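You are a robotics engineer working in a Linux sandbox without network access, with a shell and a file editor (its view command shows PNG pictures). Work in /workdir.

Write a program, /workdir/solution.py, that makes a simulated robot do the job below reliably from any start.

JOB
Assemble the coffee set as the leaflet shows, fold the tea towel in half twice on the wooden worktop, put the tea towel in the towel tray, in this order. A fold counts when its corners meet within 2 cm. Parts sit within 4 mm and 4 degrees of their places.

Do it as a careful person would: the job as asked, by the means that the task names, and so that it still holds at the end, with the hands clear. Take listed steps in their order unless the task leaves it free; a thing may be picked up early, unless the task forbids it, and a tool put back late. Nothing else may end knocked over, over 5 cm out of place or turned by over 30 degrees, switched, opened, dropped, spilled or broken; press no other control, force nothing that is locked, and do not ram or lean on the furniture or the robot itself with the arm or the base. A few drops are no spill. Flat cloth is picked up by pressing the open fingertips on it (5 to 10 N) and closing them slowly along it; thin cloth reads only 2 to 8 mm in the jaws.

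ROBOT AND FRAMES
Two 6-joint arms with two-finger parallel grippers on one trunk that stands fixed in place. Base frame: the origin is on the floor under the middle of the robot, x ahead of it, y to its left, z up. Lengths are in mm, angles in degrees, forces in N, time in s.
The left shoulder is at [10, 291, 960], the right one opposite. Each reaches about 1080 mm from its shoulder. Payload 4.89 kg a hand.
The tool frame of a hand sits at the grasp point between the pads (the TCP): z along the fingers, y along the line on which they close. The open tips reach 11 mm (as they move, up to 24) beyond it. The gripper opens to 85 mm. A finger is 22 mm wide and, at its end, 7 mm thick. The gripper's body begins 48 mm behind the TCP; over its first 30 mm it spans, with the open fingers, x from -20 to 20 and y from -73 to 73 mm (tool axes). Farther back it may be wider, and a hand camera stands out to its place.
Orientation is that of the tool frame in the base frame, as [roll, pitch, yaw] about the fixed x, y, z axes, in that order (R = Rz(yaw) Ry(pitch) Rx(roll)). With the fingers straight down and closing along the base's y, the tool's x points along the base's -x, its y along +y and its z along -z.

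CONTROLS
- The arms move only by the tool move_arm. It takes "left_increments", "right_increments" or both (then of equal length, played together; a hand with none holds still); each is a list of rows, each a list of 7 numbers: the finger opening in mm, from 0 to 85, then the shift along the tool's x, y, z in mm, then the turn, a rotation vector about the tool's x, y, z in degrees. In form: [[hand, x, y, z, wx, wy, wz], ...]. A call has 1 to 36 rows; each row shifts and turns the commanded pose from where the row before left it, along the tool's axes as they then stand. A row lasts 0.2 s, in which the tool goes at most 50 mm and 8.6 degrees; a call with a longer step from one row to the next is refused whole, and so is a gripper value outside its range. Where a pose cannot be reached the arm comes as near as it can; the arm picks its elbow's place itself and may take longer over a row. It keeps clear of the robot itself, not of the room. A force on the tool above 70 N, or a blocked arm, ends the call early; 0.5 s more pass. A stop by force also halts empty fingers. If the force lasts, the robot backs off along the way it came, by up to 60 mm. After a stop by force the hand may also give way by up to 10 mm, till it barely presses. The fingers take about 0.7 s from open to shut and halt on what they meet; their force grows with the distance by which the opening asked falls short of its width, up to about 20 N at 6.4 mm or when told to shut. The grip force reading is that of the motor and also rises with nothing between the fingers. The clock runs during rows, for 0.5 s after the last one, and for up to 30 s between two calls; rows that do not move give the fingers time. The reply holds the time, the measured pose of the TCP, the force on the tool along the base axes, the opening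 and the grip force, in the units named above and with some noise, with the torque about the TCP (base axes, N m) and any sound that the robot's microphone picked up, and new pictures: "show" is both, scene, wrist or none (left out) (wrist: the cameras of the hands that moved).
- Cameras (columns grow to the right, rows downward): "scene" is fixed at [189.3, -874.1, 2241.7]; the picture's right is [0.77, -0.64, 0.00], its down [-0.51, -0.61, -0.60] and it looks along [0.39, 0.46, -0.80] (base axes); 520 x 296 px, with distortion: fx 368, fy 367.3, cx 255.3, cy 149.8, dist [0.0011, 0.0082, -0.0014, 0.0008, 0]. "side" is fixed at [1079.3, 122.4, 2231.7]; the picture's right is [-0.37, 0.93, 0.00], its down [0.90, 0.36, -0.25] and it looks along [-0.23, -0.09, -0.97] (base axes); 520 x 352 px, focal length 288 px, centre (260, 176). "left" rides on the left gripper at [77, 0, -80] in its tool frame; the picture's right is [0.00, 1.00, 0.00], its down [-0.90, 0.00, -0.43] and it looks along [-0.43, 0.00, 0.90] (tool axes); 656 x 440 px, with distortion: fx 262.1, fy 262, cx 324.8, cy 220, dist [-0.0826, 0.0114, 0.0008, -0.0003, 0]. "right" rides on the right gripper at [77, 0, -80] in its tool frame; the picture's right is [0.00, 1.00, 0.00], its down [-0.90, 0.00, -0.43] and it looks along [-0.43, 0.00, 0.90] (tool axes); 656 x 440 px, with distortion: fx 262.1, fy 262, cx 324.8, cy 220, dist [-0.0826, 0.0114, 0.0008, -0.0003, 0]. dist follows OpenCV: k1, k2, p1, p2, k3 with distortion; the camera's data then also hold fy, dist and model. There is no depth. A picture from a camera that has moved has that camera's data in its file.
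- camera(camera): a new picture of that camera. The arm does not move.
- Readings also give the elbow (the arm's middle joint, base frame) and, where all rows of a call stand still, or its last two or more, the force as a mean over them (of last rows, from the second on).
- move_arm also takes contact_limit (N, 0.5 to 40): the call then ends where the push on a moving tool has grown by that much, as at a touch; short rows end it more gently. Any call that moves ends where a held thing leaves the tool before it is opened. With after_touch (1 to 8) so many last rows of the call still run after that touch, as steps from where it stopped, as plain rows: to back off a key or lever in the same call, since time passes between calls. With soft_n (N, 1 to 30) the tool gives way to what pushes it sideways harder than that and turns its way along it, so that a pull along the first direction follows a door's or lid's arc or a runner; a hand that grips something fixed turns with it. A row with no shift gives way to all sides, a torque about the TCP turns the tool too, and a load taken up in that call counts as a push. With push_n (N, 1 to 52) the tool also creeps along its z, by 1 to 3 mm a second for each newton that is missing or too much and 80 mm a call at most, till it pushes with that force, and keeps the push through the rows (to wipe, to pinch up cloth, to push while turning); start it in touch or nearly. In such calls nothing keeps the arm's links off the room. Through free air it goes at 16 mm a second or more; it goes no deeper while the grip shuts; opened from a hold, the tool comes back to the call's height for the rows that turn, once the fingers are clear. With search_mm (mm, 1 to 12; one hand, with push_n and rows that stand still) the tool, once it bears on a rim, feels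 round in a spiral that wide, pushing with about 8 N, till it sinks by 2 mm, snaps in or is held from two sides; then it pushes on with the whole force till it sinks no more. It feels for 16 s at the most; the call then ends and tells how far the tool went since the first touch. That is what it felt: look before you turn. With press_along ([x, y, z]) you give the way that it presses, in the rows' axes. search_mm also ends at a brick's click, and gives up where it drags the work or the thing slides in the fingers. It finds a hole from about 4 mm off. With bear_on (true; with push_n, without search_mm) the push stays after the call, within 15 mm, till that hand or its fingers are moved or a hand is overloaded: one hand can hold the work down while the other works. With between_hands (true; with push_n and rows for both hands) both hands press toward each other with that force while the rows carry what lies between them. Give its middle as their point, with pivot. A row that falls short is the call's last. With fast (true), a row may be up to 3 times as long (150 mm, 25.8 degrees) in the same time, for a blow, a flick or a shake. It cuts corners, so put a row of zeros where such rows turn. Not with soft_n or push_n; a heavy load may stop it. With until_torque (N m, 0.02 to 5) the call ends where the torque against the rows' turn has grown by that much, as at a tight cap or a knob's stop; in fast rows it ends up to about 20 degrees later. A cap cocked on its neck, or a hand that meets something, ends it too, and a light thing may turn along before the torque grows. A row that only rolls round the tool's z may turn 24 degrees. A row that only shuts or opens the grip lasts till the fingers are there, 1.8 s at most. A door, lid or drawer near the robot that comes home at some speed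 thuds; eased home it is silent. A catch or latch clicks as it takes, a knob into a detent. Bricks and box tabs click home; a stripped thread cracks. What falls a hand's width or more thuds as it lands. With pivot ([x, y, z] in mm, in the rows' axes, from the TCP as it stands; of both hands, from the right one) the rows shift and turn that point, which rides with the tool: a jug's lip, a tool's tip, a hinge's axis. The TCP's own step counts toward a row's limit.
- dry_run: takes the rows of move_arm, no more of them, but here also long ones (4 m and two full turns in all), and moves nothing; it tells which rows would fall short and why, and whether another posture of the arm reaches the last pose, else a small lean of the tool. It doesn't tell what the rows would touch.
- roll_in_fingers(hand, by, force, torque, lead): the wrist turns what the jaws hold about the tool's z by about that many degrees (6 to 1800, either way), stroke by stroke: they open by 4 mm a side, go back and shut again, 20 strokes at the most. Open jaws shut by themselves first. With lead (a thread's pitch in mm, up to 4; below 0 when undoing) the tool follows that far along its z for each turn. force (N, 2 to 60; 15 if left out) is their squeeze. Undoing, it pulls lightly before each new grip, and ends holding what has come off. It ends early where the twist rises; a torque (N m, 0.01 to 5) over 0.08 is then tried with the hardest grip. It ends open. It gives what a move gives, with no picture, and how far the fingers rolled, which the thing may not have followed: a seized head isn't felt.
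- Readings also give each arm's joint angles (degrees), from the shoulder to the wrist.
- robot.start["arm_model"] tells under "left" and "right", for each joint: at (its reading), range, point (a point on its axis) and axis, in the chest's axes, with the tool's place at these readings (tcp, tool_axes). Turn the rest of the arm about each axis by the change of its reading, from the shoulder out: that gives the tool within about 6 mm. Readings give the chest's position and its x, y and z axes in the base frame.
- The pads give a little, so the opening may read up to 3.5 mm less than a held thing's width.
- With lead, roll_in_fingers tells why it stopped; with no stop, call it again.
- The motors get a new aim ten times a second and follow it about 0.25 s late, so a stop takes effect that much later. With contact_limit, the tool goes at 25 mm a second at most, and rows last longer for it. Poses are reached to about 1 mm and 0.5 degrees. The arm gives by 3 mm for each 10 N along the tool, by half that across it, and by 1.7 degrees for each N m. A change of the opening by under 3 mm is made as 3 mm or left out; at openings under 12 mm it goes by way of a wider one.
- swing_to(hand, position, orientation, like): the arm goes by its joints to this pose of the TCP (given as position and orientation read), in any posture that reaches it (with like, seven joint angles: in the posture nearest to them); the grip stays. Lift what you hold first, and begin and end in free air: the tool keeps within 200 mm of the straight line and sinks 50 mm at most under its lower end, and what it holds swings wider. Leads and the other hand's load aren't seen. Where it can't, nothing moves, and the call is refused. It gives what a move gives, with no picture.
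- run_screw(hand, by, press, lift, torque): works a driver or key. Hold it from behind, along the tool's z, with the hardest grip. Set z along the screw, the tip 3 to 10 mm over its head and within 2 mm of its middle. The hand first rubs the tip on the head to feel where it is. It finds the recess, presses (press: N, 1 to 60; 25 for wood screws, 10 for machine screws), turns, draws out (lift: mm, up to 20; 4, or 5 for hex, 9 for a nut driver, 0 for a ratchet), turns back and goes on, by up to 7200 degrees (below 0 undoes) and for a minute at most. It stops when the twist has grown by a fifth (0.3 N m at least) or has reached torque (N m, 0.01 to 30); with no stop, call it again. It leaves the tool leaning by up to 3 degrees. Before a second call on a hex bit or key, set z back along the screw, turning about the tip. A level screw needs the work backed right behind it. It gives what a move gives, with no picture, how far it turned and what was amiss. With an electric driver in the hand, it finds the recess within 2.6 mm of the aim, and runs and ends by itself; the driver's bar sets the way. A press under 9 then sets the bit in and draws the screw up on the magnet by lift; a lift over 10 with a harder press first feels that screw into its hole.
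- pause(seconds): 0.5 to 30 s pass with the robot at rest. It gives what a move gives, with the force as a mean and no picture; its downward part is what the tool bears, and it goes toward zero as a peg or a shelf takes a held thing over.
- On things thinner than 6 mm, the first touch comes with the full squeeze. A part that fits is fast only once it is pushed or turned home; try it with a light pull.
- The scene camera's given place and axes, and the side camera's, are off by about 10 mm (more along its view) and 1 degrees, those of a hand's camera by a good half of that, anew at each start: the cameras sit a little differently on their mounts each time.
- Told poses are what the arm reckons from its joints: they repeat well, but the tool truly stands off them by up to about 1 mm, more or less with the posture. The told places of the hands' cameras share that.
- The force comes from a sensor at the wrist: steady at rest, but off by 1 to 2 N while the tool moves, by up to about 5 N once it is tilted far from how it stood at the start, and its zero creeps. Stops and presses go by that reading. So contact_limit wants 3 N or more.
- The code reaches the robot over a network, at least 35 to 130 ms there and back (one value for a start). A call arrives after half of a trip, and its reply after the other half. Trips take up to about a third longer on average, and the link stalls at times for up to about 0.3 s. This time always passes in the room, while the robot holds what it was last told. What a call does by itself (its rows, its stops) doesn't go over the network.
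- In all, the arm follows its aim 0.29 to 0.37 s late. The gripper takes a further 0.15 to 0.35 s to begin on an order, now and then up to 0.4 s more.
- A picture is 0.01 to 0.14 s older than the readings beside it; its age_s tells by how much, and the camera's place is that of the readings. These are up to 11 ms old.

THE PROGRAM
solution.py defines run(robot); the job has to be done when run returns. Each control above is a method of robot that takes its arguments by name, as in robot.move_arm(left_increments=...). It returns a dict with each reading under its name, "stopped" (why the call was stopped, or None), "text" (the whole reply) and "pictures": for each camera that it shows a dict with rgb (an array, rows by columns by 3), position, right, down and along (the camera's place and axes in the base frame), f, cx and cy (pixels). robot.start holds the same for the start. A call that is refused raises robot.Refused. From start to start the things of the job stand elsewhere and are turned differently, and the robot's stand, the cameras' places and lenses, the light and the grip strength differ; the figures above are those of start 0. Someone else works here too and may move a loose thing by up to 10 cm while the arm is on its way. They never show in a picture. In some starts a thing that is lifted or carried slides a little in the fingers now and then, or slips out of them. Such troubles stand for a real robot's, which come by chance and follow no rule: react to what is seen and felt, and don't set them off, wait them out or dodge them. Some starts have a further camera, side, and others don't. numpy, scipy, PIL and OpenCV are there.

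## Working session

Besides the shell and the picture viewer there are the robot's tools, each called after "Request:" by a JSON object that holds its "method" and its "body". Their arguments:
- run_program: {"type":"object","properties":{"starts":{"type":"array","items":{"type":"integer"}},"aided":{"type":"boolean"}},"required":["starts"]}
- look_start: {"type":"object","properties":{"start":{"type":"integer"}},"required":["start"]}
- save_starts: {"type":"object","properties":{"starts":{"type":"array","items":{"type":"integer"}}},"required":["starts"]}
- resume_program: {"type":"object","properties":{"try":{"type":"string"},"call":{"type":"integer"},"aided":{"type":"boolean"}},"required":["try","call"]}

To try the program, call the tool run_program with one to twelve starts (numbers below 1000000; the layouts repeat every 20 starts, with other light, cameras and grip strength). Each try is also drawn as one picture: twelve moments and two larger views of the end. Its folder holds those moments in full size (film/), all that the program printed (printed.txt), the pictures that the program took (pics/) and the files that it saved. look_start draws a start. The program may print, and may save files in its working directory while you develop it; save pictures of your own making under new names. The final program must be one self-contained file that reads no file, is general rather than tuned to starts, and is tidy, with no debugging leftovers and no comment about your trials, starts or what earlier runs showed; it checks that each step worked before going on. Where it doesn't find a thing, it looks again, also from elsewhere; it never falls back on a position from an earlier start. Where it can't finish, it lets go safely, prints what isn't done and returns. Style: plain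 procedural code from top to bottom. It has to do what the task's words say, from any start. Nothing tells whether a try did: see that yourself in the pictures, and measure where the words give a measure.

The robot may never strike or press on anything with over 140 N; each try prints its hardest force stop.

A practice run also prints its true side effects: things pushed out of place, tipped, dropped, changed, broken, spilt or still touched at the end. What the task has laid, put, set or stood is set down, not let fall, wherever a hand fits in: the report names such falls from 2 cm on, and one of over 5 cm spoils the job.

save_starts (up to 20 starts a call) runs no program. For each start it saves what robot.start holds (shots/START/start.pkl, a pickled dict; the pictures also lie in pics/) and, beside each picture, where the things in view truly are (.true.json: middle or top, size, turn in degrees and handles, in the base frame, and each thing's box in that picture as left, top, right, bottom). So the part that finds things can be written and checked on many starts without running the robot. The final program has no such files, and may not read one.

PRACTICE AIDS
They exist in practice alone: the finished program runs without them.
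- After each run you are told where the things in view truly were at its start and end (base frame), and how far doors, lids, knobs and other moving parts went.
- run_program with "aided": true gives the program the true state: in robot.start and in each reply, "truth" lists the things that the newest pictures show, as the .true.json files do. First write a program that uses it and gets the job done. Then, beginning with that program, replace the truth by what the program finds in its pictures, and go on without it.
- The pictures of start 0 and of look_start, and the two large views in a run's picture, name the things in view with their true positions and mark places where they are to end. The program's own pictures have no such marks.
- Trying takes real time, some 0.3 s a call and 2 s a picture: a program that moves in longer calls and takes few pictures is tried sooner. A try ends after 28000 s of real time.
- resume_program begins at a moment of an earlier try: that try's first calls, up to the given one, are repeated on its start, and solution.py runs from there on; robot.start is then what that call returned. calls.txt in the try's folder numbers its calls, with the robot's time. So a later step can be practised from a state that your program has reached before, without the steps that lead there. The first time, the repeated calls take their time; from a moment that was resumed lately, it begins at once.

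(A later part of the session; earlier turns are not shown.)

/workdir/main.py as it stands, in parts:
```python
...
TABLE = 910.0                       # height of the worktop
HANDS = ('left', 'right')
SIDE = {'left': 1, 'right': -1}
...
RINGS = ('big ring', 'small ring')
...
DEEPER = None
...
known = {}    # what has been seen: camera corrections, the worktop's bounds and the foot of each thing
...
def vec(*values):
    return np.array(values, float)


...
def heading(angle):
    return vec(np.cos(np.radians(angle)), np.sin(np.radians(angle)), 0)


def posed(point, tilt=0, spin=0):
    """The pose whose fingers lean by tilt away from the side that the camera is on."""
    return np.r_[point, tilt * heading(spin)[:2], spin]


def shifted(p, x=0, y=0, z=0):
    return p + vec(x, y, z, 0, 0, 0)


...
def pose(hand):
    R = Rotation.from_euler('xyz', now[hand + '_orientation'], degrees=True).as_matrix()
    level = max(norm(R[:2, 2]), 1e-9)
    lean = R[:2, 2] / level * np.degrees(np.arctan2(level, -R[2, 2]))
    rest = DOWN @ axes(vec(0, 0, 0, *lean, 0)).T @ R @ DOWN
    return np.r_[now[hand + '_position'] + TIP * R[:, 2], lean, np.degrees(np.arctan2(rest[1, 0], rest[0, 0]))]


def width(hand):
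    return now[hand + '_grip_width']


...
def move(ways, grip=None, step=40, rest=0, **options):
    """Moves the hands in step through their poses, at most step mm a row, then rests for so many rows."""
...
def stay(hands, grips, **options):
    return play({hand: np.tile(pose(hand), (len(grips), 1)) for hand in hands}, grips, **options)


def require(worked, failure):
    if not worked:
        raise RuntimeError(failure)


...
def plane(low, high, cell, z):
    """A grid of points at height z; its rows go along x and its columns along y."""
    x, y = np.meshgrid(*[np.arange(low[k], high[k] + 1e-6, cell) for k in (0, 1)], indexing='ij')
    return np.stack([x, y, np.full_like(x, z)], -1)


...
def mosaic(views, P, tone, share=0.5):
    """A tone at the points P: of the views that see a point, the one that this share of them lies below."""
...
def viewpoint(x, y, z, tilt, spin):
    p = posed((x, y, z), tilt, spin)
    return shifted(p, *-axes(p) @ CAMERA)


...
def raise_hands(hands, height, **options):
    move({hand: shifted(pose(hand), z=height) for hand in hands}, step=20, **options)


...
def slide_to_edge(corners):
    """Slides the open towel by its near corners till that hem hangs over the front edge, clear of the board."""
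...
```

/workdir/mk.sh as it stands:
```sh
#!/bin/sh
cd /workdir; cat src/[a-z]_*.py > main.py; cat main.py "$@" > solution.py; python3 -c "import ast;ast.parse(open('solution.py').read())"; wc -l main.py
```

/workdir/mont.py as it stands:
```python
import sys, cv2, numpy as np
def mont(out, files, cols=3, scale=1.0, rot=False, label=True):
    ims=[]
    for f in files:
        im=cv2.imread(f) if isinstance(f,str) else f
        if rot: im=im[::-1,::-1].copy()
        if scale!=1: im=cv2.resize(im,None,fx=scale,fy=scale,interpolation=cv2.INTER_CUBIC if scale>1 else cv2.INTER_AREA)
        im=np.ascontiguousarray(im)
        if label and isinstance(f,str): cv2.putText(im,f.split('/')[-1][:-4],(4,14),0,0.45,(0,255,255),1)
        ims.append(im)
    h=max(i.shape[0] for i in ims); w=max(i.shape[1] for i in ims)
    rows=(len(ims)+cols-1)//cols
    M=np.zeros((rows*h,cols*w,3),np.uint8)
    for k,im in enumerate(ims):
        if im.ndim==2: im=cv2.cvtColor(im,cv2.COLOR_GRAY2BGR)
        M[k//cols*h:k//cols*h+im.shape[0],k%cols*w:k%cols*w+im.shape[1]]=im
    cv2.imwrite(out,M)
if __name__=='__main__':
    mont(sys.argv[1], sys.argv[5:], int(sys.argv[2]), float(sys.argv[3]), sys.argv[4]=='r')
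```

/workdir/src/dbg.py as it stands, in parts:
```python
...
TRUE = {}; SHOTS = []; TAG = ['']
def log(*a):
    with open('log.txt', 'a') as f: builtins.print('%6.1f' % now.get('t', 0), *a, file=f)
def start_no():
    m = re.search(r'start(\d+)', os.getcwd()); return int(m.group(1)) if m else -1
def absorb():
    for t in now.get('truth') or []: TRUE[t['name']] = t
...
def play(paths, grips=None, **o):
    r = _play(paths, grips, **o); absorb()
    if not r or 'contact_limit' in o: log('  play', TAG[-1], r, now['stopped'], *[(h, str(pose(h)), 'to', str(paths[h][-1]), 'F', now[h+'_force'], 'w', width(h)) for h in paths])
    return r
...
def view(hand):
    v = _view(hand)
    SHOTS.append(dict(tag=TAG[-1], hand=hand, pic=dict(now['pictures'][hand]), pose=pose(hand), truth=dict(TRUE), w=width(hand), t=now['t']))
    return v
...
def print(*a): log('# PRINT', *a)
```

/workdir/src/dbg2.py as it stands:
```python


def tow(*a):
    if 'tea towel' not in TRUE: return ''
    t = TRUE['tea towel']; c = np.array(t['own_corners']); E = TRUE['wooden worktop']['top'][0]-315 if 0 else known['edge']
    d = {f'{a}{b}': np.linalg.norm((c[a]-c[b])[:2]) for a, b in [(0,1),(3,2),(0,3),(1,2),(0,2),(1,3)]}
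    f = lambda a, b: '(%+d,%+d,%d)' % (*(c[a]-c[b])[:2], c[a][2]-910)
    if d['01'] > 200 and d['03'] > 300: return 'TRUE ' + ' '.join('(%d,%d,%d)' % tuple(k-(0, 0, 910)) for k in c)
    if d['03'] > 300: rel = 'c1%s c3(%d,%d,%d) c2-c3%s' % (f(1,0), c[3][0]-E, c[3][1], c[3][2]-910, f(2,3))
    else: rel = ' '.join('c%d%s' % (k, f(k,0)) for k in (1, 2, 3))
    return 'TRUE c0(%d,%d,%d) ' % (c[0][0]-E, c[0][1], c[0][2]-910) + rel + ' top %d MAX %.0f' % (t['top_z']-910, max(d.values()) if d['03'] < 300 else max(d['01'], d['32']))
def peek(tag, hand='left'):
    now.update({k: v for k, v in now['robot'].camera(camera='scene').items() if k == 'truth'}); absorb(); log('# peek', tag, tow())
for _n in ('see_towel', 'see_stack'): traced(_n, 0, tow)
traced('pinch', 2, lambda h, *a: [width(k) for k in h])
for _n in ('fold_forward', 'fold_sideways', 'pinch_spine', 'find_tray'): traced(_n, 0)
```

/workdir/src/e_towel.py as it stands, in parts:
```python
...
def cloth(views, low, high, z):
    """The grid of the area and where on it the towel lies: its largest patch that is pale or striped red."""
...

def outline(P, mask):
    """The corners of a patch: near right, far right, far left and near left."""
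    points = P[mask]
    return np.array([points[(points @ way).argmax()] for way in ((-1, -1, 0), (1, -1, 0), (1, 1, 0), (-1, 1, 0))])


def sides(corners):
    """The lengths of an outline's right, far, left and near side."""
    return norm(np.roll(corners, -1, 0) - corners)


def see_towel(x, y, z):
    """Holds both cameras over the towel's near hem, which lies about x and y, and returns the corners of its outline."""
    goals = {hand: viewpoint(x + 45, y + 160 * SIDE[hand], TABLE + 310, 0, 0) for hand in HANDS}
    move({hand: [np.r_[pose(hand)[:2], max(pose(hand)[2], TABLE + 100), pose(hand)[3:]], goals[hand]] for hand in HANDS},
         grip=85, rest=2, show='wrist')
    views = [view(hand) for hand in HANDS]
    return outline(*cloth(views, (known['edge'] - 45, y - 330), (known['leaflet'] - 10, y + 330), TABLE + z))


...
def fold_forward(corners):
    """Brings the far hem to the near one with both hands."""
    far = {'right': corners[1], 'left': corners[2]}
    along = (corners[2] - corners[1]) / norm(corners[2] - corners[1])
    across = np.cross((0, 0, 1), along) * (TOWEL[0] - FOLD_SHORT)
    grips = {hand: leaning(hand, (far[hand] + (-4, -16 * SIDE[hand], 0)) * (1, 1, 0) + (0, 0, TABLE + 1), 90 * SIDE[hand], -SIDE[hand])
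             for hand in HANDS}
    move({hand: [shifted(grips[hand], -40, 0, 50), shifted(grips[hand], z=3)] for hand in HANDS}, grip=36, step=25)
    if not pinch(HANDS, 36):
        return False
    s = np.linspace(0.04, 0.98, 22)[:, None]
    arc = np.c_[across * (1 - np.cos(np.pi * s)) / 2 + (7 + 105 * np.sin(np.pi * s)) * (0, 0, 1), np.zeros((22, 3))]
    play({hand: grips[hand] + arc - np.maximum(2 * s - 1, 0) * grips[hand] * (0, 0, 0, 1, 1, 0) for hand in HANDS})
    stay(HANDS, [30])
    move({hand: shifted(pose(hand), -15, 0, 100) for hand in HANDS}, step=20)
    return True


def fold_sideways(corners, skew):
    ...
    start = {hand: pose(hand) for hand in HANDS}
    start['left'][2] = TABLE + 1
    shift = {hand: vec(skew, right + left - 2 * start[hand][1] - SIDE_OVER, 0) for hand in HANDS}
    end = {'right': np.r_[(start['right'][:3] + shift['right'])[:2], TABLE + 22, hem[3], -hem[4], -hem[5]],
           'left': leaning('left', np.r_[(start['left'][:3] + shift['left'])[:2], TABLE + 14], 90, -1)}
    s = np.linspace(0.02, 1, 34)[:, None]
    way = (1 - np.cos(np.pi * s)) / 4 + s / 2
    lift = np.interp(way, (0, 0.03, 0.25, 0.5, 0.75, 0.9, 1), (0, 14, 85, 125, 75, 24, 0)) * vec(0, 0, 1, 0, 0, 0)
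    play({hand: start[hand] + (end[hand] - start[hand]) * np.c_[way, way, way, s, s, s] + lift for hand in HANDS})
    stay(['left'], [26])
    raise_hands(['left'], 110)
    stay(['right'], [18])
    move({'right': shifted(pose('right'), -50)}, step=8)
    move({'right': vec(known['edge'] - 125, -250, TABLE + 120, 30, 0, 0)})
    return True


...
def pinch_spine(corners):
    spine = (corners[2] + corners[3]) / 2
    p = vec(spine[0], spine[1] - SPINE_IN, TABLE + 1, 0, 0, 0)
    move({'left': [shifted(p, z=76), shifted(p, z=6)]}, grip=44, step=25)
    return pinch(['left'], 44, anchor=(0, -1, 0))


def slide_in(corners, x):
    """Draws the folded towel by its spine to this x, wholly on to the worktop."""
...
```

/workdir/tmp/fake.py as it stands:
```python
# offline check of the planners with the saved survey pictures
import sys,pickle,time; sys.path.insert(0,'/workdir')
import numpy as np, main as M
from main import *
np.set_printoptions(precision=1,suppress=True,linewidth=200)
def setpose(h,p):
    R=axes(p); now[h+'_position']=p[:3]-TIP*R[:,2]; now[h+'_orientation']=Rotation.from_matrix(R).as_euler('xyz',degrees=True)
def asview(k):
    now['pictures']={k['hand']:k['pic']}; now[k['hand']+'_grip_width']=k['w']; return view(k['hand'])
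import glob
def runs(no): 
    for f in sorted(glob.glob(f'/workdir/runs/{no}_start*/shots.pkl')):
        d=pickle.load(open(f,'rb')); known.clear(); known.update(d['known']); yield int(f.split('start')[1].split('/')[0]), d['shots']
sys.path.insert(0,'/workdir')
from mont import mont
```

```bash
cd /workdir; cat > tmp/var.py <<'EOF'

def tc():
    absorb(); return np.array(TRUE['tea towel']['own_corners'], float)
def first_look():
    absorb(); known['edge'] = TRUE['wooden worktop']['top'][0]-315; known['leaflet'] = known['edge']+400
    b = TRUE['serving board']
    for r, d in zip(RINGS, (-33.5, 45.5)): known[r] = vec(*b['centre'][:2], TABLE)+heading(b['yaw'])*d
def assemble(): pass
def see_towel(x, y, z):
    raise_hands(HANDS, 50, show='scene'); return tc()
def towel():
    c = tc()
    move({h: posed((640, c[:, 1].mean()+200*SIDE[h], 1100), 0, 90*SIDE[h]) for h in HANDS})
    c = slide_to_edge(c)
    rng = np.random.default_rng(start_no())
    for k in range(7):
        P = {h: (rng.choice([13, 16, 19, 22, 25, 28, 31, 34]), rng.choice([12, 16, 20])) for h in HANDS}
        far = {'right': c[1], 'left': c[2]}
        g = {h: posed((far[h]+(18-P[h][0], -P[h][1]*SIDE[h], 0))*(1, 1, 0)+(0, 0, TABLE+1), 0, 90*SIDE[h]) for h in HANDS}
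        move({h: [shifted(g[h], z=30), shifted(g[h], z=3)] for h in HANDS}, grip=36, step=25)
        _pinch(HANDS, 36); w = {h: width(h) for h in HANDS}
        if k == 0: stay(HANDS, [0], show='wrist'); view('left'); view('right')
        for _ in range(3):
            if move({h: shifted(g[h], -30, 0, 70) for h in HANDS}, step=15): break
        w2 = {h: width(h) for h in HANDS}
        for _ in range(3):
            if move({h: shifted(g[h], -15, 0, 10) for h in HANDS}, step=15): break
        stay(HANDS, [24]); move({h: shifted(pose(h), z=50) for h in HANDS}, show='scene', rest=1); c2 = tc()
        for h in HANDS: log('# X', k, h, *P[h], w[h], w2[h], 'z0', far[h][2]-910)
        c = c2; log('# st', *['(%d,%d,%d)' % tuple(q-(0, 0, 910)) for q in c])
_pinch = pinch
EOF
./mk.sh src/dbg.py src/dbg2.py tmp/var.py
```

```text
866 main.py
```

Request:
{"method": "run_program", "body": {"starts": [0,6,20,26,40,46,60,66], "aided": true}}

```text
start 0: the program ran to its end; ended at 150 s after 57 calls; force stops 0; side effects: none; picture: runs/024_start0/film.png
truly, at the start (base frame, mm): serving board middle [790.0, -372.0, 916.0], turned -84.0 degrees; tasting glass middle [705.0, -215.0, 945.0], turned 51.0 degrees; filter saucer middle [912.0, -424.0, 919.0], turned -157.0 degrees; filter chamber middle [664.0, -522.0, 936.0], turned 176.0 degrees; filter press middle [765.0, -549.0, 930.0], turned -149.0 degrees; filter lid middle [666.0, -414.0, 923.0], turned 2.0 degrees; milk pot middle [814.0, -162.0, 932.0], turned -63.0 degrees; tea towel middle [883.0, 91.0, 911.0], its own corners [[720.0, -110.0, 911.0], [1021.0, -120.0, 911.0], [1039.0, 283.0, 911.0], [738.0, 292.0, 911.0]], 100% lying open; wooden worktop top [890.0, -9.0, 910.0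], turned -90.0 degrees; towel tray top [823.0, 460.0, 914.0], turned -91.0 degrees
truly, at the end (base frame, mm): serving board middle [790.0, -372.0, 916.0], turned -84.0 degrees; tasting glass middle [705.0, -215.0, 945.0], turned 51.0 degrees; filter saucer middle [912.0, -424.0, 919.0], turned -157.0 degrees; filter chamber middle [664.0, -522.0, 936.0], turned 176.0 degrees; filter press middle [765.0, -549.0, 930.0], turned -149.0 degrees; filter lid middle [666.0, -414.0, 923.0], turned 2.0 degrees; milk pot middle [814.0, -162.0, 932.0], turned -63.0 degrees; tea towel middle [772.0, 105.0, 914.0], its own corners [[621.0, -98.0, 911.0], [816.0, -90.0, 925.0], [865.0, 300.0, 917.0], [638.0, 304.0, 911.0]], 81% lying open; wooden worktop top [890.0, -9.0, 910.0], turned -90.0 degrees; towel tray top [823.0, 460.0, 914.0], turned -91.0 degrees; towel tray middle [823.0, 460.0, 925.0], turned -91.0 degrees; top sink unit drawer middle [822.0, -154.0, 777.0], slid to 0.0 (shut 0.0, open 475.0); washing-up liquid middle [1120.0, 380.0, 1022.0], turned -90.0 degrees; coffee set leaflet middle [1074.0, -345.0, 1043.0], turned -90.0 degrees; second sink unit drawer middle [822.0, -154.0, 633.0], slid to 0.0 (shut 0.0, open 475.0)
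truly, parts that move: top sink unit drawer slides from 0 (shut) to 475 (open) mm: 0 at the start, 0 to 0 on the way, 0 at the end; second sink unit drawer slides from 0 (shut) to 475 (open) mm: 0 at the start, 0 to 0 on the way, 0 at the end; third sink unit drawer slides from 0 (shut) to 475 (open) mm: 0 at the start, 0 to 0 on the way, 0 at the end

start 6: the program ran to its end; ended at 147 s after 58 calls; force stops 0; side effects: none; picture: runs/024_start6/film.png
truly, at the start (base frame, mm): serving board middle [795.0, -364.0, 916.0], turned -99.0 degrees; tasting glass middle [906.0, -289.0, 945.0], turned -164.0 degrees; filter saucer middle [816.0, -512.0, 919.0], turned 9.0 degrees; filter chamber middle [808.0, -159.0, 936.0], turned 131.0 degrees; filter press middle [692.0, -501.0, 931.0], turned 27.0 degrees; filter lid middle [898.0, -374.0, 923.0], turned -174.0 degrees; milk pot middle [658.0, -427.0, 932.0], turned -5.0 degrees; tea towel middle [870.0, 101.0, 911.0], its own corners [[712.0, -104.0, 911.0], [1013.0, -107.0, 911.0], [1022.0, 296.0, 911.0], [721.0, 298.0, 911.0]], 100% lying open; wooden worktop top [890.0, -9.0, 910.0], turned -90.0 degrees; towel tray top [762.0, 459.0, 914.0], turned -91.0 degrees
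truly, at the end (base frame, mm): serving board middle [795.0, -364.0, 916.0], turned -99.0 degrees; tasting glass middle [906.0, -289.0, 945.0], turned -164.0 degrees; filter saucer middle [816.0, -512.0, 919.0], turned 9.0 degrees; filter chamber middle [808.0, -159.0, 936.0], turned 131.0 degrees; filter press middle [692.0, -501.0, 931.0], turned 27.0 degrees; filter lid middle [898.0, -374.0, 923.0], turned -174.0 degrees; milk pot middle [658.0, -427.0, 932.0], turned -5.0 degrees; tea towel middle [758.0, 105.0, 916.0], its own corners [[627.0, -104.0, 911.0], [765.0, -85.0, 919.0], [830.0, 303.0, 917.0], [630.0, 299.0, 911.0]], 71% lying open; wooden worktop top [890.0, -9.0, 910.0], turned -90.0 degrees; towel tray top [762.0, 459.0, 914.0], turned -91.0 degrees; towel tray middle [762.0, 459.0, 925.0], turned -91.0 degrees; top sink unit drawer middle [822.0, -154.0, 777.0], slid to 0.0 (shut 0.0, open 475.0); washing-up liquid middle [1120.0, 380.0, 1022.0], turned -90.0 degrees; second sink unit drawer middle [822.0, -154.0, 633.0], slid to 0.0 (shut 0.0, open 475.0); coffee set leaflet middle [1074.0, -345.0, 1043.0], turned -90.0 degrees
truly, parts that move: top sink unit drawer slides from 0 (shut) to 475 (open) mm: 0 at the start, 0 to 0 on the way, 0 at the end; second sink unit drawer slides from 0 (shut) to 475 (open) mm: 0 at the start, 0 to 0 on the way, 0 at the end; third sink unit drawer slides from 0 (shut) to 475 (open) mm: 0 at the start, 0 to 0 on the way, 0 at the end

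start 20: the program ran to its end; ended at 145 s after 57 calls; force stops 0; side effects: none; picture: runs/024_start20/film.png
truly, at the start (base frame, mm): serving board middle [790.0, -372.0, 916.0], turned -84.0 degrees; tasting glass middle [705.0, -215.0, 945.0], turned 51.0 degrees; filter saucer middle [912.0, -424.0, 919.0], turned -157.0 degrees; filter chamber middle [664.0, -522.0, 936.0], turned 176.0 degrees; filter press middle [765.0, -549.0, 930.0], turned -149.0 degrees; filter lid middle [666.0, -414.0, 923.0], turned 2.0 degrees; milk pot middle [814.0, -162.0, 932.0], turned -63.0 degrees; tea towel middle [883.0, 91.0, 911.0], its own corners [[720.0, -110.0, 911.0], [1021.0, -120.0, 911.0], [1039.0, 283.0, 911.0], [738.0, 292.0, 911.0]], 100% lying open; wooden worktop top [890.0, -9.0, 910.0], turned -90.0 degrees; towel tray top [823.0, 460.0, 914.0], turned -91.0 degrees
truly, at the end (base frame, mm): serving board middle [790.0, -372.0, 916.0], turned -84.0 degrees; tasting glass middle [705.0, -215.0, 945.0], turned 51.0 degrees; filter saucer middle [912.0, -424.0, 919.0], turned -157.0 degrees; filter chamber middle [664.0, -522.0, 936.0], turned 176.0 degrees; filter press middle [765.0, -549.0, 930.0], turned -149.0 degrees; filter lid middle [666.0, -414.0, 923.0], turned 2.0 degrees; milk pot middle [814.0, -162.0, 932.0], turned -63.0 degrees; tea towel middle [771.0, 106.0, 914.0], its own corners [[640.0, -108.0, 911.0], [859.0, -87.0, 922.0], [829.0, 301.0, 926.0], [623.0, 295.0, 911.0]], 79% lying open; wooden worktop top [890.0, -9.0, 910.0], turned -90.0 degrees; towel tray top [823.0, 460.0, 914.0], turned -91.0 degrees; towel tray middle [823.0, 460.0, 925.0], turned -91.0 degrees; top sink unit drawer middle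 [822.0, -154.0, 777.0], slid to 0.0 (shut 0.0, open 475.0); washing-up liquid middle [1120.0, 380.0, 1022.0], turned -90.0 degrees; coffee set leaflet middle [1074.0, -345.0, 1043.0], turned -90.0 degrees; second sink unit drawer middle [822.0, -154.0, 633.0], slid to 0.0 (shut 0.0, open 475.0)
truly, parts that move: top sink unit drawer slides from 0 (shut) to 475 (open) mm: 0 at the start, 0 to 0 on the way, 0 at the end; second sink unit drawer slides from 0 (shut) to 475 (open) mm: 0 at the start, 0 to 0 on the way, 0 at the end; third sink unit drawer slides from 0 (shut) to 475 (open) mm: 0 at the start, 0 to 0 on the way, 0 at the end

start 26: the program ran to its end; ended at 141 s after 57 calls; force stops 0; side effects: none; picture: runs/024_start26/film.png
truly, at the start (base frame, mm): serving board middle [795.0, -364.0, 916.0], turned -99.0 degrees; tasting glass middle [906.0, -289.0, 945.0], turned -164.0 degrees; filter saucer middle [816.0, -512.0, 919.0], turned 9.0 degrees; filter chamber middle [808.0, -159.0, 936.0], turned 131.0 degrees; filter press middle [692.0, -501.0, 931.0], turned 27.0 degrees; filter lid middle [898.0, -374.0, 923.0], turned -174.0 degrees; milk pot middle [658.0, -427.0, 932.0], turned -5.0 degrees; tea towel middle [870.0, 101.0, 911.0], its own corners [[712.0, -104.0, 911.0], [1013.0, -107.0, 911.0], [1022.0, 296.0, 911.0], [721.0, 298.0, 911.0]], 100% lying open; wooden worktop top [890.0, -9.0, 910.0], turned -90.0 degrees; towel tray top [762.0, 459.0, 914.0], turned -91.0 degrees
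truly, at the end (base frame, mm): serving board middle [795.0, -364.0, 916.0], turned -99.0 degrees; tasting glass middle [906.0, -289.0, 945.0], turned -164.0 degrees; filter saucer middle [816.0, -512.0, 919.0], turned 9.0 degrees; filter chamber middle [808.0, -159.0, 936.0], turned 131.0 degrees; filter press middle [692.0, -501.0, 931.0], turned 27.0 degrees; filter lid middle [898.0, -374.0, 923.0], turned -174.0 degrees; milk pot middle [658.0, -427.0, 932.0], turned -5.0 degrees; tea towel middle [753.0, 86.0, 914.0], its own corners [[648.0, -135.0, 911.0], [805.0, -113.0, 915.0], [750.0, 281.0, 913.0], [603.0, 265.0, 911.0]], 72% lying open; wooden worktop top [890.0, -9.0, 910.0], turned -90.0 degrees; towel tray top [762.0, 459.0, 914.0], turned -91.0 degrees; towel tray middle [762.0, 459.0, 925.0], turned -91.0 degrees; top sink unit drawer middle [822.0, -154.0, 777.0], slid to 0.0 (shut 0.0, open 475.0); coffee set leaflet middle [1074.0, -345.0, 1043.0], turned -90.0 degrees; washing-up liquid middle [1120.0, 380.0, 1022.0], turned -90.0 degrees; second sink unit drawer middle [822.0, -154.0, 633.0], slid to 0.0 (shut 0.0, open 475.0)
truly, parts that move: top sink unit drawer slides from 0 (shut) to 475 (open) mm: 0 at the start, 0 to 0 on the way, 0 at the end; second sink unit drawer slides from 0 (shut) to 475 (open) mm: 0 at the start, 0 to 0 on the way, 0 at the end; third sink unit drawer slides from 0 (shut) to 475 (open) mm: 0 at the start, 0 to 0 on the way, 0 at the end

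start 40: the program ran to its end; ended at 192 s after 91 calls; force stops 0; side effects: none; picture: runs/024_start40/film.png
truly, at the start (base frame, mm): serving board middle [790.0, -372.0, 916.0], turned -84.0 degrees; tasting glass middle [705.0, -215.0, 945.0], turned 51.0 degrees; filter saucer middle [912.0, -424.0, 919.0], turned -157.0 degrees; filter chamber middle [664.0, -522.0, 936.0], turned 176.0 degrees; filter press middle [765.0, -549.0, 930.0], turned -149.0 degrees; filter lid middle [666.0, -414.0, 923.0], turned 2.0 degrees; milk pot middle [814.0, -162.0, 932.0], turned -63.0 degrees; tea towel middle [883.0, 91.0, 911.0], its own corners [[720.0, -110.0, 911.0], [1021.0, -120.0, 911.0], [1039.0, 283.0, 911.0], [738.0, 292.0, 911.0]], 100% lying open; wooden worktop top [890.0, -9.0, 910.0], turned -90.0 degrees; towel tray top [823.0, 460.0, 914.0], turned -91.0 degrees
truly, at the end (base frame, mm): serving board middle [790.0, -372.0, 916.0], turned -84.0 degrees; tasting glass middle [705.0, -215.0, 945.0], turned 51.0 degrees; filter saucer middle [912.0, -424.0, 919.0], turned -157.0 degrees; filter chamber middle [664.0, -522.0, 936.0], turned 176.0 degrees; filter press middle [765.0, -549.0, 930.0], turned -149.0 degrees; filter lid middle [666.0, -414.0, 923.0], turned 2.0 degrees; milk pot middle [814.0, -162.0, 932.0], turned -63.0 degrees; tea towel middle [773.0, 129.0, 913.0], its own corners [[730.0, -122.0, 911.0], [945.0, -1.0, 911.0], [793.0, 343.0, 933.0], [560.0, 243.0, 911.0]], 85% lying open; wooden worktop top [890.0, -9.0, 910.0], turned -90.0 degrees; towel tray top [823.0, 468.0, 914.0], turned -92.0 degrees; towel tray middle [823.0, 468.0, 925.0], turned -92.0 degrees; top sink unit drawer middle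 [822.0, -154.0, 777.0], slid to 0.0 (shut 0.0, open 475.0); washing-up liquid middle [1120.0, 380.0, 1022.0], turned -90.0 degrees; second sink unit drawer middle [822.0, -154.0, 633.0], slid to 0.0 (shut 0.0, open 475.0); coffee set leaflet middle [1074.0, -345.0, 1043.0], turned -90.0 degrees
truly, parts that move: top sink unit drawer slides from 0 (shut) to 475 (open) mm: 0 at the start, 0 to 0 on the way, 0 at the end; second sink unit drawer slides from 0 (shut) to 475 (open) mm: 0 at the start, 0 to 0 on the way, 0 at the end

start 46: the program ran to its end; ended at 138 s after 60 calls; force stops 0; side effects: none; picture: runs/024_start46/film.png
truly, at the start (base frame, mm): serving board middle [795.0, -364.0, 916.0], turned -99.0 degrees; tasting glass middle [906.0, -289.0, 945.0], turned -164.0 degrees; filter saucer middle [816.0, -512.0, 919.0], turned 9.0 degrees; filter chamber middle [808.0, -159.0, 936.0], turned 131.0 degrees; filter press middle [692.0, -501.0, 931.0], turned 27.0 degrees; filter lid middle [898.0, -374.0, 923.0], turned -174.0 degrees; milk pot middle [658.0, -427.0, 932.0], turned -5.0 degrees; tea towel middle [870.0, 101.0, 911.0], its own corners [[712.0, -104.0, 911.0], [1013.0, -107.0, 911.0], [1022.0, 296.0, 911.0], [721.0, 298.0, 911.0]], 100% lying open; wooden worktop top [890.0, -9.0, 910.0], turned -90.0 degrees; towel tray top [762.0, 459.0, 914.0], turned -91.0 degrees
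truly, at the end (base frame, mm): serving board middle [795.0, -364.0, 916.0], turned -99.0 degrees; tasting glass middle [906.0, -289.0, 945.0], turned -164.0 degrees; filter saucer middle [816.0, -512.0, 919.0], turned 9.0 degrees; filter chamber middle [808.0, -159.0, 936.0], turned 131.0 degrees; filter press middle [692.0, -501.0, 931.0], turned 27.0 degrees; filter lid middle [898.0, -374.0, 923.0], turned -174.0 degrees; milk pot middle [658.0, -427.0, 932.0], turned -5.0 degrees; tea towel middle [764.0, 94.0, 915.0], its own corners [[639.0, -125.0, 911.0], [832.0, -93.0, 922.0], [835.0, 293.0, 925.0], [612.0, 277.0, 911.0]], 78% lying open; wooden worktop top [890.0, -9.0, 910.0], turned -90.0 degrees; towel tray top [762.0, 459.0, 914.0], turned -91.0 degrees; towel tray middle [762.0, 459.0, 925.0], turned -91.0 degrees; top sink unit drawer middle [822.0, -154.0, 777.0], slid to 0.0 (shut 0.0, open 475.0); washing-up liquid middle [1120.0, 380.0, 1022.0], turned -90.0 degrees; coffee set leaflet middle [1074.0, -345.0, 1043.0], turned -90.0 degrees; second sink unit drawer middle [822.0, -154.0, 633.0], slid to 0.0 (shut 0.0, open 475.0)
truly, parts that move: top sink unit drawer slides from 0 (shut) to 475 (open) mm: 0 at the start, 0 to 0 on the way, 0 at the end; second sink unit drawer slides from 0 (shut) to 475 (open) mm: 0 at the start, 0 to 0 on the way, 0 at the end; third sink unit drawer slides from 0 (shut) to 475 (open) mm: 0 at the start, 0 to 0 on the way, 0 at the end

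start 60: the program ran to its end; ended at 132 s after 57 calls; force stops 0; side effects: none; picture: runs/024_start60/film.png
truly, at the start (base frame, mm): serving board middle [790.0, -372.0, 916.0], turned -84.0 degrees; tasting glass middle [705.0, -215.0, 945.0], turned 51.0 degrees; filter saucer middle [912.0, -424.0, 919.0], turned -157.0 degrees; filter chamber middle [664.0, -522.0, 936.0], turned 176.0 degrees; filter press middle [765.0, -549.0, 930.0], turned -149.0 degrees; filter lid middle [666.0, -414.0, 923.0], turned 2.0 degrees; milk pot middle [814.0, -162.0, 932.0], turned -63.0 degrees; tea towel middle [883.0, 91.0, 911.0], its own corners [[720.0, -110.0, 911.0], [1021.0, -120.0, 911.0], [1039.0, 283.0, 911.0], [738.0, 292.0, 911.0]], 100% lying open; wooden worktop top [890.0, -9.0, 910.0], turned -90.0 degrees; towel tray top [823.0, 460.0, 914.0], turned -91.0 degrees
truly, at the end (base frame, mm): serving board middle [790.0, -372.0, 916.0], turned -84.0 degrees; tasting glass middle [705.0, -215.0, 945.0], turned 51.0 degrees; filter saucer middle [912.0, -424.0, 919.0], turned -157.0 degrees; filter chamber middle [664.0, -522.0, 936.0], turned 176.0 degrees; filter press middle [765.0, -549.0, 930.0], turned -149.0 degrees; filter lid middle [666.0, -414.0, 923.0], turned 2.0 degrees; milk pot middle [814.0, -162.0, 932.0], turned -63.0 degrees; tea towel middle [754.0, 94.0, 916.0], its own corners [[645.0, -125.0, 911.0], [810.0, -99.0, 927.0], [765.0, 292.0, 911.0], [615.0, 277.0, 911.0]], 69% lying open; wooden worktop top [890.0, -9.0, 910.0], turned -90.0 degrees; towel tray top [823.0, 460.0, 914.0], turned -91.0 degrees; towel tray middle [823.0, 460.0, 925.0], turned -91.0 degrees; top sink unit drawer middle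 [822.0, -154.0, 777.0], slid to 0.0 (shut 0.0, open 475.0); washing-up liquid middle [1120.0, 380.0, 1022.0], turned -90.0 degrees; second sink unit drawer middle [822.0, -154.0, 633.0], slid to 0.0 (shut 0.0, open 475.0); coffee set leaflet middle [1074.0, -345.0, 1043.0], turned -90.0 degrees
truly, parts that move: top sink unit drawer slides from 0 (shut) to 475 (open) mm: 0 at the start, 0 to 0 on the way, 0 at the end; second sink unit drawer slides from 0 (shut) to 475 (open) mm: 0 at the start, 0 to 0 on the way, 0 at the end; third sink unit drawer slides from 0 (shut) to 475 (open) mm: 0 at the start, 0 to 0 on the way, 0 at the end

start 66: the program ran to its end; ended at 137 s after 57 calls; force stops 0; side effects: none; picture: runs/024_start66/film.png
truly, at the start (base frame, mm): serving board middle [795.0, -364.0, 916.0], turned -99.0 degrees; tasting glass middle [906.0, -289.0, 945.0], turned -164.0 degrees; filter saucer middle [816.0, -512.0, 919.0], turned 9.0 degrees; filter chamber middle [808.0, -159.0, 936.0], turned 131.0 degrees; filter press middle [692.0, -501.0, 931.0], turned 27.0 degrees; filter lid middle [898.0, -374.0, 923.0], turned -174.0 degrees; milk pot middle [658.0, -427.0, 932.0], turned -5.0 degrees; tea towel middle [870.0, 101.0, 911.0], its own corners [[712.0, -104.0, 911.0], [1013.0, -107.0, 911.0], [1022.0, 296.0, 911.0], [721.0, 298.0, 911.0]], 100% lying open; wooden worktop top [890.0, -9.0, 910.0], turned -90.0 degrees; towel tray top [762.0, 459.0, 914.0], turned -91.0 degrees
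truly, at the end (base frame, mm): serving board middle [795.0, -364.0, 916.0], turned -99.0 degrees; tasting glass middle [906.0, -289.0, 945.0], turned -164.0 degrees; filter saucer middle [816.0, -512.0, 919.0], turned 9.0 degrees; filter chamber middle [808.0, -159.0, 936.0], turned 131.0 degrees; filter press middle [692.0, -501.0, 931.0], turned 27.0 degrees; filter lid middle [898.0, -374.0, 923.0], turned -174.0 degrees; milk pot middle [658.0, -427.0, 932.0], turned -5.0 degrees; tea towel middle [734.0, 92.0, 916.0], its own corners [[618.0, -115.0, 911.0], [810.0, -98.0, 916.0], [736.0, 283.0, 928.0], [627.0, 287.0, 911.0]], 60% lying open; wooden worktop top [890.0, -9.0, 910.0], turned -90.0 degrees; towel tray top [762.0, 459.0, 914.0], turned -91.0 degrees; towel tray middle [762.0, 459.0, 925.0], turned -91.0 degrees; top sink unit drawer middle [822.0, -154.0, 777.0], slid to 0.0 (shut 0.0, open 475.0); second sink unit drawer middle [822.0, -154.0, 633.0], slid to 0.0 (shut 0.0, open 475.0); coffee set leaflet middle [1074.0, -345.0, 1043.0], turned -90.0 degrees; washing-up liquid middle [1120.0, 380.0, 1022.0], turned -90.0 degrees
truly, parts that move: top sink unit drawer slides from 0 (shut) to 475 (open) mm: 0 at the start, 0 to 0 on the way, 0 at the end; second sink unit drawer slides from 0 (shut) to 475 (open) mm: 0 at the start, 0 to 0 on the way, 0 at the end; third sink unit drawer slides from 0 (shut) to 475 (open) mm: 0 at the start, 0 to 0 on the way, 0 at the end
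```

```bash
cd /workdir; cat runs/024_*/log.txt | grep "# X" | awk '{print $5,$6,$7,"k"$4,$8,$9,$11}' | sort -k1,1 -k2,2n -k3,3n | awk '{k=$1" "$2; s[k]=s[k]" ["$3" "$4" "$5">"$6"]"} END{for(k in s)print k,s[k]}' | sort -k1,1 -k2,2n; grep -h -E "# st|crash|PRINT" runs/024_start0/log.txt
```

```text
left 13  [12 k3 2.2>2.2] [16 k4 8.5>8.5] [20 k6 7.2>7.2]
left 16  [12 k0 2.1>2.1] [12 k6 6.8>2.9] [16 k2 2.2>2.2] [16 k4 6.5>2.8] [20 k2 2.5>2.5] [20 k2 8.0>8.0] [20 k3 2.8>2.8]
left 19  [12 k1 2.3>2.3] [16 k6 5.1>4.5] [20 k5 6.7>3.1]
left 22  [12 k1 7.7>7.7] [16 k0 2.5>2.2] [16 k6 2.8>2.8] [20 k1 2.6>2.6] [20 k2 3.6>3.6] [20 k2 5.8>2.9] [20 k3 8.3>3.6] [20 k6 6.3>3.1]
left 25  [12 k1 2.8>2.8] [12 k3 8.4>8.4] [12 k5 2.5>2.5] [16 k3 2.3>2.3] [16 k5 3.3>3.3] [20 k0 4.5>1.9] [20 k0 7.8>7.8] [20 k6 4.7>2.8]
left 28  [12 k1 2.4>2.4] [12 k6 7.0>3.3] [16 k3 6.7>6.7] [16 k4 3.1>3.1] [16 k4 4.5>3.8] [20 k4 3.2>3.2] [20 k5 8.1>7.1]
left 31  [12 k5 6.4>6.1] [12 k6 3.2>3.2] [16 k0 7.9>7.9] [16 k0 8.4>8.4] [16 k2 2.4>2.4] [16 k3 5.3>0.0] [16 k4 5.2>3.6] [20 k2 6.0>2.4]
left 34  [12 k0 8.5>8.5] [12 k1 3.0>2.2] [12 k1 8.1>8.1] [16 k1 7.2>3.2] [16 k3 5.3>2.4] [16 k4 7.2>7.2] [16 k5 0.0>0.0] [20 k0 8.4>8.4] [20 k2 2.3>2.3] [20 k4 2.2>2.2] [20 k5 2.4>2.4] [20 k5 2.8>2.8]
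right 13  [12 k1 0.0>0.0] [12 k1 4.4>2.3] [12 k4 6.5>2.4] [16 k3 1.9>1.9] [20 k0 0.0>0.0] [20 k2 2.6>2.6]
right 16  [12 k0 0.0>0.0] [12 k6 3.2>3.2] [16 k1 1.6>1.2] [16 k1 1.9>1.9] [16 k2 7.9>7.6]
right 19  [12 k2 8.5>8.5] [16 k0 1.9>1.9] [16 k5 4.8>4.8] [20 k0 2.4>2.4] [20 k1 2.4>2.4]
right 22  [12 k0 2.1>2.1] [12 k4 8.3>7.9] [12 k5 8.5>8.5] [16 k2 4.3>2.4] [20 k4 4.0>3.1] [20 k4 4.0>4.0] [20 k6 6.0>3.7]
right 25  [12 k0 1.9>1.9] [12 k0 5.2>2.1] [12 k4 6.0>2.8] [12 k5 6.4>3.9] [12 k6 3.1>3.1] [12 k6 8.5>8.5] [16 k0 5.0>2.5] [16 k5 2.5>2.5] [20 k4 8.8>8.8]
right 28  [12 k3 6.7>6.5] [12 k5 6.3>6.1] [16 k1 2.5>2.5] [16 k1 6.0>1.9] [20 k2 5.2>2.3] [20 k3 2.2>2.2]
right 31  [12 k2 7.1>7.1] [12 k3 6.8>3.2] [12 k6 2.5>1.9] [16 k3 2.9>2.9] [16 k5 2.4>2.4] [20 k3 2.5>2.5] [20 k4 4.8>1.6] [20 k6 8.4>8.4]
right 34  [12 k5 2.9>2.6] [16 k2 2.8>2.8] [16 k4 1.9>1.9] [16 k6 8.9>8.9] [20 k1 2.8>2.8] [20 k2 2.9>2.9] [20 k3 2.3>2.3] [20 k3 4.4>2.1] [20 k5 8.3>8.3] [20 k6 5.8>2.5]
  41.6 # st (564,-112,-4) (852,-99,2) (848,301,1) (555,290,-9)
  60.0 # st (578,-110,1) (866,-97,2) (859,302,1) (569,293,1)
  78.2 # st (592,-110,1) (874,-95,1) (869,302,1) (582,292,1)
  96.0 # st (602,-108,1) (855,-93,2) (867,301,1) (594,295,1)
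 114.1 # st (615,-107,1) (860,-89,9) (863,299,1) (607,296,1)
 132.3 # st (630,-109,1) (839,-91,11) (863,303,12) (622,294,1)
 149.9 # st (621,-98,1) (816,-90,15) (865,300,7) (638,304,1)
```

```bash
cd /workdir; cat > tmp/t13.py <<'EOF'
from fake import *
ims=[]
for no,shots in runs('023'):
    S=[k for k in shots if k['tag'].startswith('see_towel')]
    for j in range(0,len(S),2):
        if (no,j) not in ((0,0),(22,2),(46,4)): continue
        vs=[asview(k) for k in S[j:j+2]]
        ims+= [v['rgb'] for v in vs]
        P=plane((530,-280),(1000,420),1,912)
        L,B,G=(np.nan_to_num(mosaic(vs,P,t,0)) for t in range(3))
        ims.append(np.clip(np.dstack([L*200+100,B*400+50,G*400+128])[::-1,::-1],0,255).astype(np.uint8))
        for v in vs: 
            print(no,[ (x,y,np.round(100*np.array([mosaic([v],plane((x,y),(x+6,y+6),1,912),t,0).mean() for t in range(3)]))) for x,y in ((760,0),(680,-100),(680,230))])
for i,im in enumerate(ims): cv2.imwrite(f'/workdir/tmp/i{i}.png', cv2.resize(im[...,::-1],(656,440)))
EOF
cd tmp; python3 t13.py; cd ..; python3 mont.py tmp/m.png 3 0.7 n tmp/i[0-8].png
```

```text
0 [(760, 0, array([36., 37., -1.], dtype=float32)), (680, -100, array([nan, nan, nan], dtype=float32)), (680, 230, array([43., 31., -2.], dtype=float32))]
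0 [(760, 0, array([47., 41.,  0.], dtype=float32)), (680, -100, array([57., 27., -3.], dtype=float32)), (680, 230, array([28.,  5.,  2.], dtype=float32))]
22 [(760, 0, array([41., 38., -0.], dtype=float32)), (680, -100, array([43., 39., -1.], dtype=float32)), (680, 230, array([21., 36., -0.], dtype=float32))]
22 [(760, 0, array([45., 42.,  0.], dtype=float32)), (680, -100, array([44., 42.,  0.], dtype=float32)), (680, 230, array([26., 39.,  1.], dtype=float32))]
46 [(760, 0, array([40., 39., -1.], dtype=float32)), (680, -100, array([36., 38., -1.], dtype=float32)), (680, 230, array([37., 38., -0.], dtype=float32))]
46 [(760, 0, array([46., 41.,  0.], dtype=float32)), (680, -100, array([38., 40.,  0.], dtype=float32)), (680, 230, array([43., 41.,  0.], dtype=float32))]
```

View /workdir/tmp/m.png

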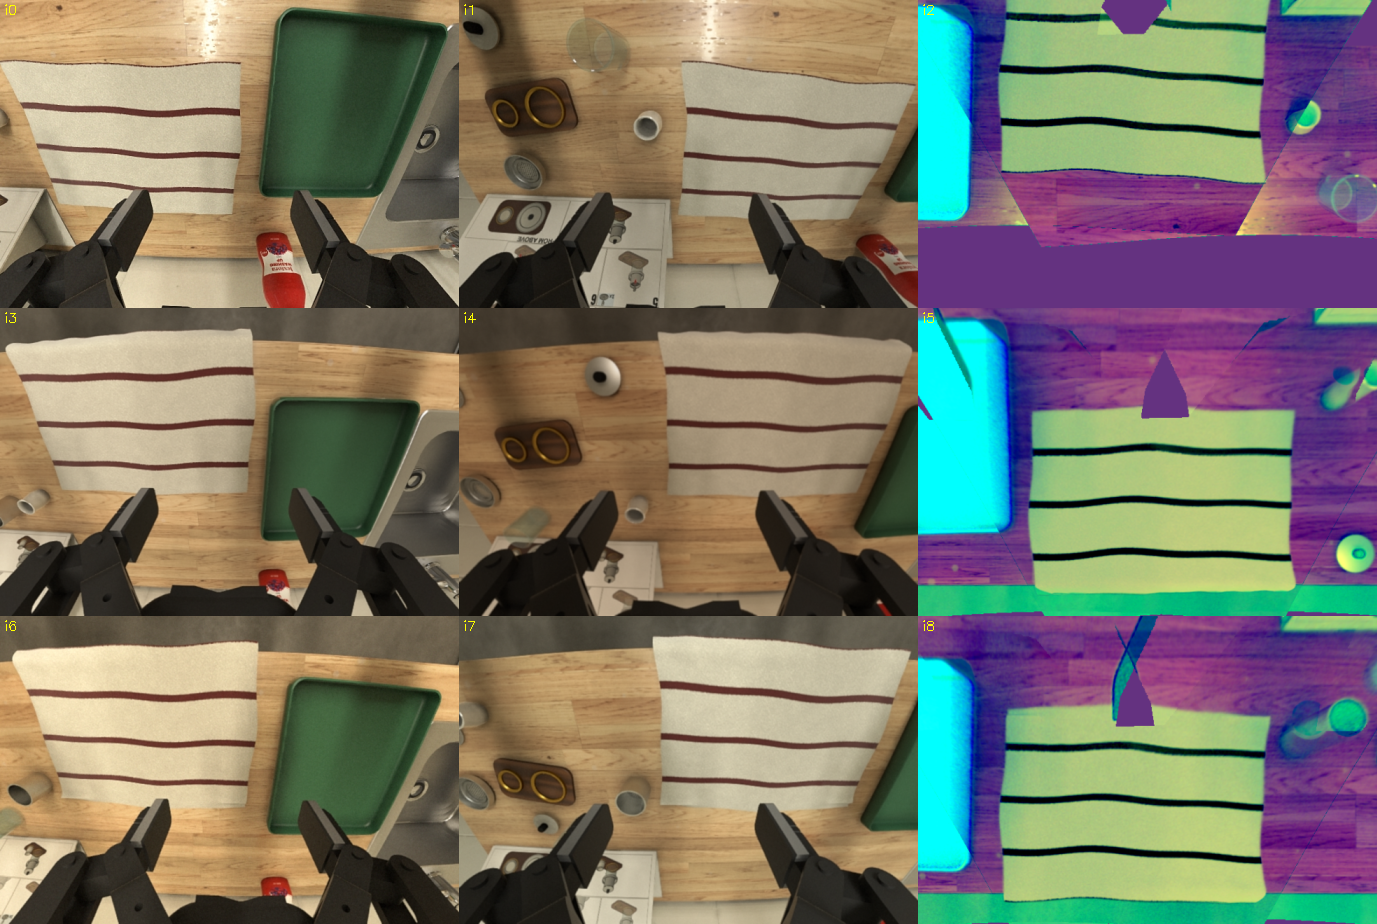

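```bash
cd /workdir; python3 - <<'EOF'
s=open('src/e_towel.py').read()
a=s.index('def outline'); b=s.index('def sides')
s=s[:a]+'''def outline(P, mask):
    """The corners of a patch, each from the two sides that meet in it: near right, far right, far left, near left."""
    points, corners = P[mask], []
    for way in ((-1, -1, 0), (1, -1, 0), (1, 1, 0), (-1, 1, 0)):
        tip = points[(points @ way).argmax()]
        dx, dy, _ = ((tip - points) * way).T
        depths = [((across < 19.5) & (np.abs(along - 17.5) < 10)).sum() / 20 for across, along in ((dx, dy), (dy, dx))]
        corners.append(tip + way * (vec(*depths, 0) - 19.5))
    return np.array(corners)


'''+s[b:]
s=s.replace("viewpoint(x + 45, y + 160","viewpoint(min(x, 680), y + 160")
open('src/e_towel.py','w').write(s)
EOF
./mk.sh src/dbg.py; cat > tmp/t13.py <<'EOF'
from fake import *
for no,shots in runs('023'):
    S=[k for k in shots if k['tag'].startswith('see_towel')]
    for j in range(0,len(S),2):
        vs=[asview(k) for k in S[j:j+2]]
        c=outline(*cloth(vs,(530,-280),(966,420),912))
        print(no,j,(c-S[j+1]['truth']['tea towel']['own_corners'])[:,:2].ravel())
EOF
cd tmp; python3 t13.py
```

```text
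871 main.py
0 0 [-78.5 -12.5 -54.5  10.  -72.5   4.1   0.5   0.5]
15 0 [-68.5  -7.5 -46.5   9.  -55.5   1.1  -0.5   1.5]
15 2 [-7.5  7.7 -7.  -4.9 30.  62.5  8.4 22. ]
22 0 [ 3.2  2.5  0.5  5.  -1.5  0.7  1.8  1.5]
22 2 [7.5 5.8 0.5 4.  0.2 0.5 9.2 3.5]
22 4 [5.6 2.4 4.3 3.1 2.  3.2 0.9 1.3]
46 0 [  1.5   2.  -46.5   8.8 -55.5   1.5   0.8   1.5]
46 2 [ 5.5  5.7  0.1  2.5 -1.   0.5  7.9  3.1]
46 4 [4.5 2.7 3.3 2.1 1.7 2.1 0.2 1.4]
```

```bash
cd /workdir; python3 - <<'EOF'
s=open('src/e_towel.py').read()
s=s.replace("(far[hand] + (-4, -16 * SIDE[hand], 0))","(far[hand] + (-2.5, -16 * SIDE[hand], 0))")
s=s.replace("    play({hand: grips[hand] + arc - np.maximum(2 * s - 1, 0) * grips[hand] * (0, 0, 0, 1, 1, 0) for hand in HANDS})\n","    if not play({hand: grips[hand] + arc - np.maximum(2 * s - 1, 0) * grips[hand] * (0, 0, 0, 1, 1, 0) for hand in HANDS}):\n        return False\n")
s=s.replace("    play({hand: start[hand] + (end[hand] - start[hand]) * np.c_[way, way, way, s, s, s] + lift for hand in HANDS})\n","    if not play({hand: start[hand] + (end[hand] - start[hand]) * np.c_[way, way, way, s, s, s] + lift for hand in HANDS}):\n        return False\n")
open('src/e_towel.py','w').write(s)
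EOF
cat > tmp/var.py <<'EOF'

def assemble(): pass
V = start_no()//20 % 3
if V == 1: DEEPER = (14, 12, 12)
if V == 2:
    def before_tray(corners):
        require(pinch_spine(corners), 'no grip')
        return slide_in(corners, known['edge']+130)
EOF
./mk.sh src/dbg.py src/dbg2.py tmp/var.py
```

```text
873 main.py
```

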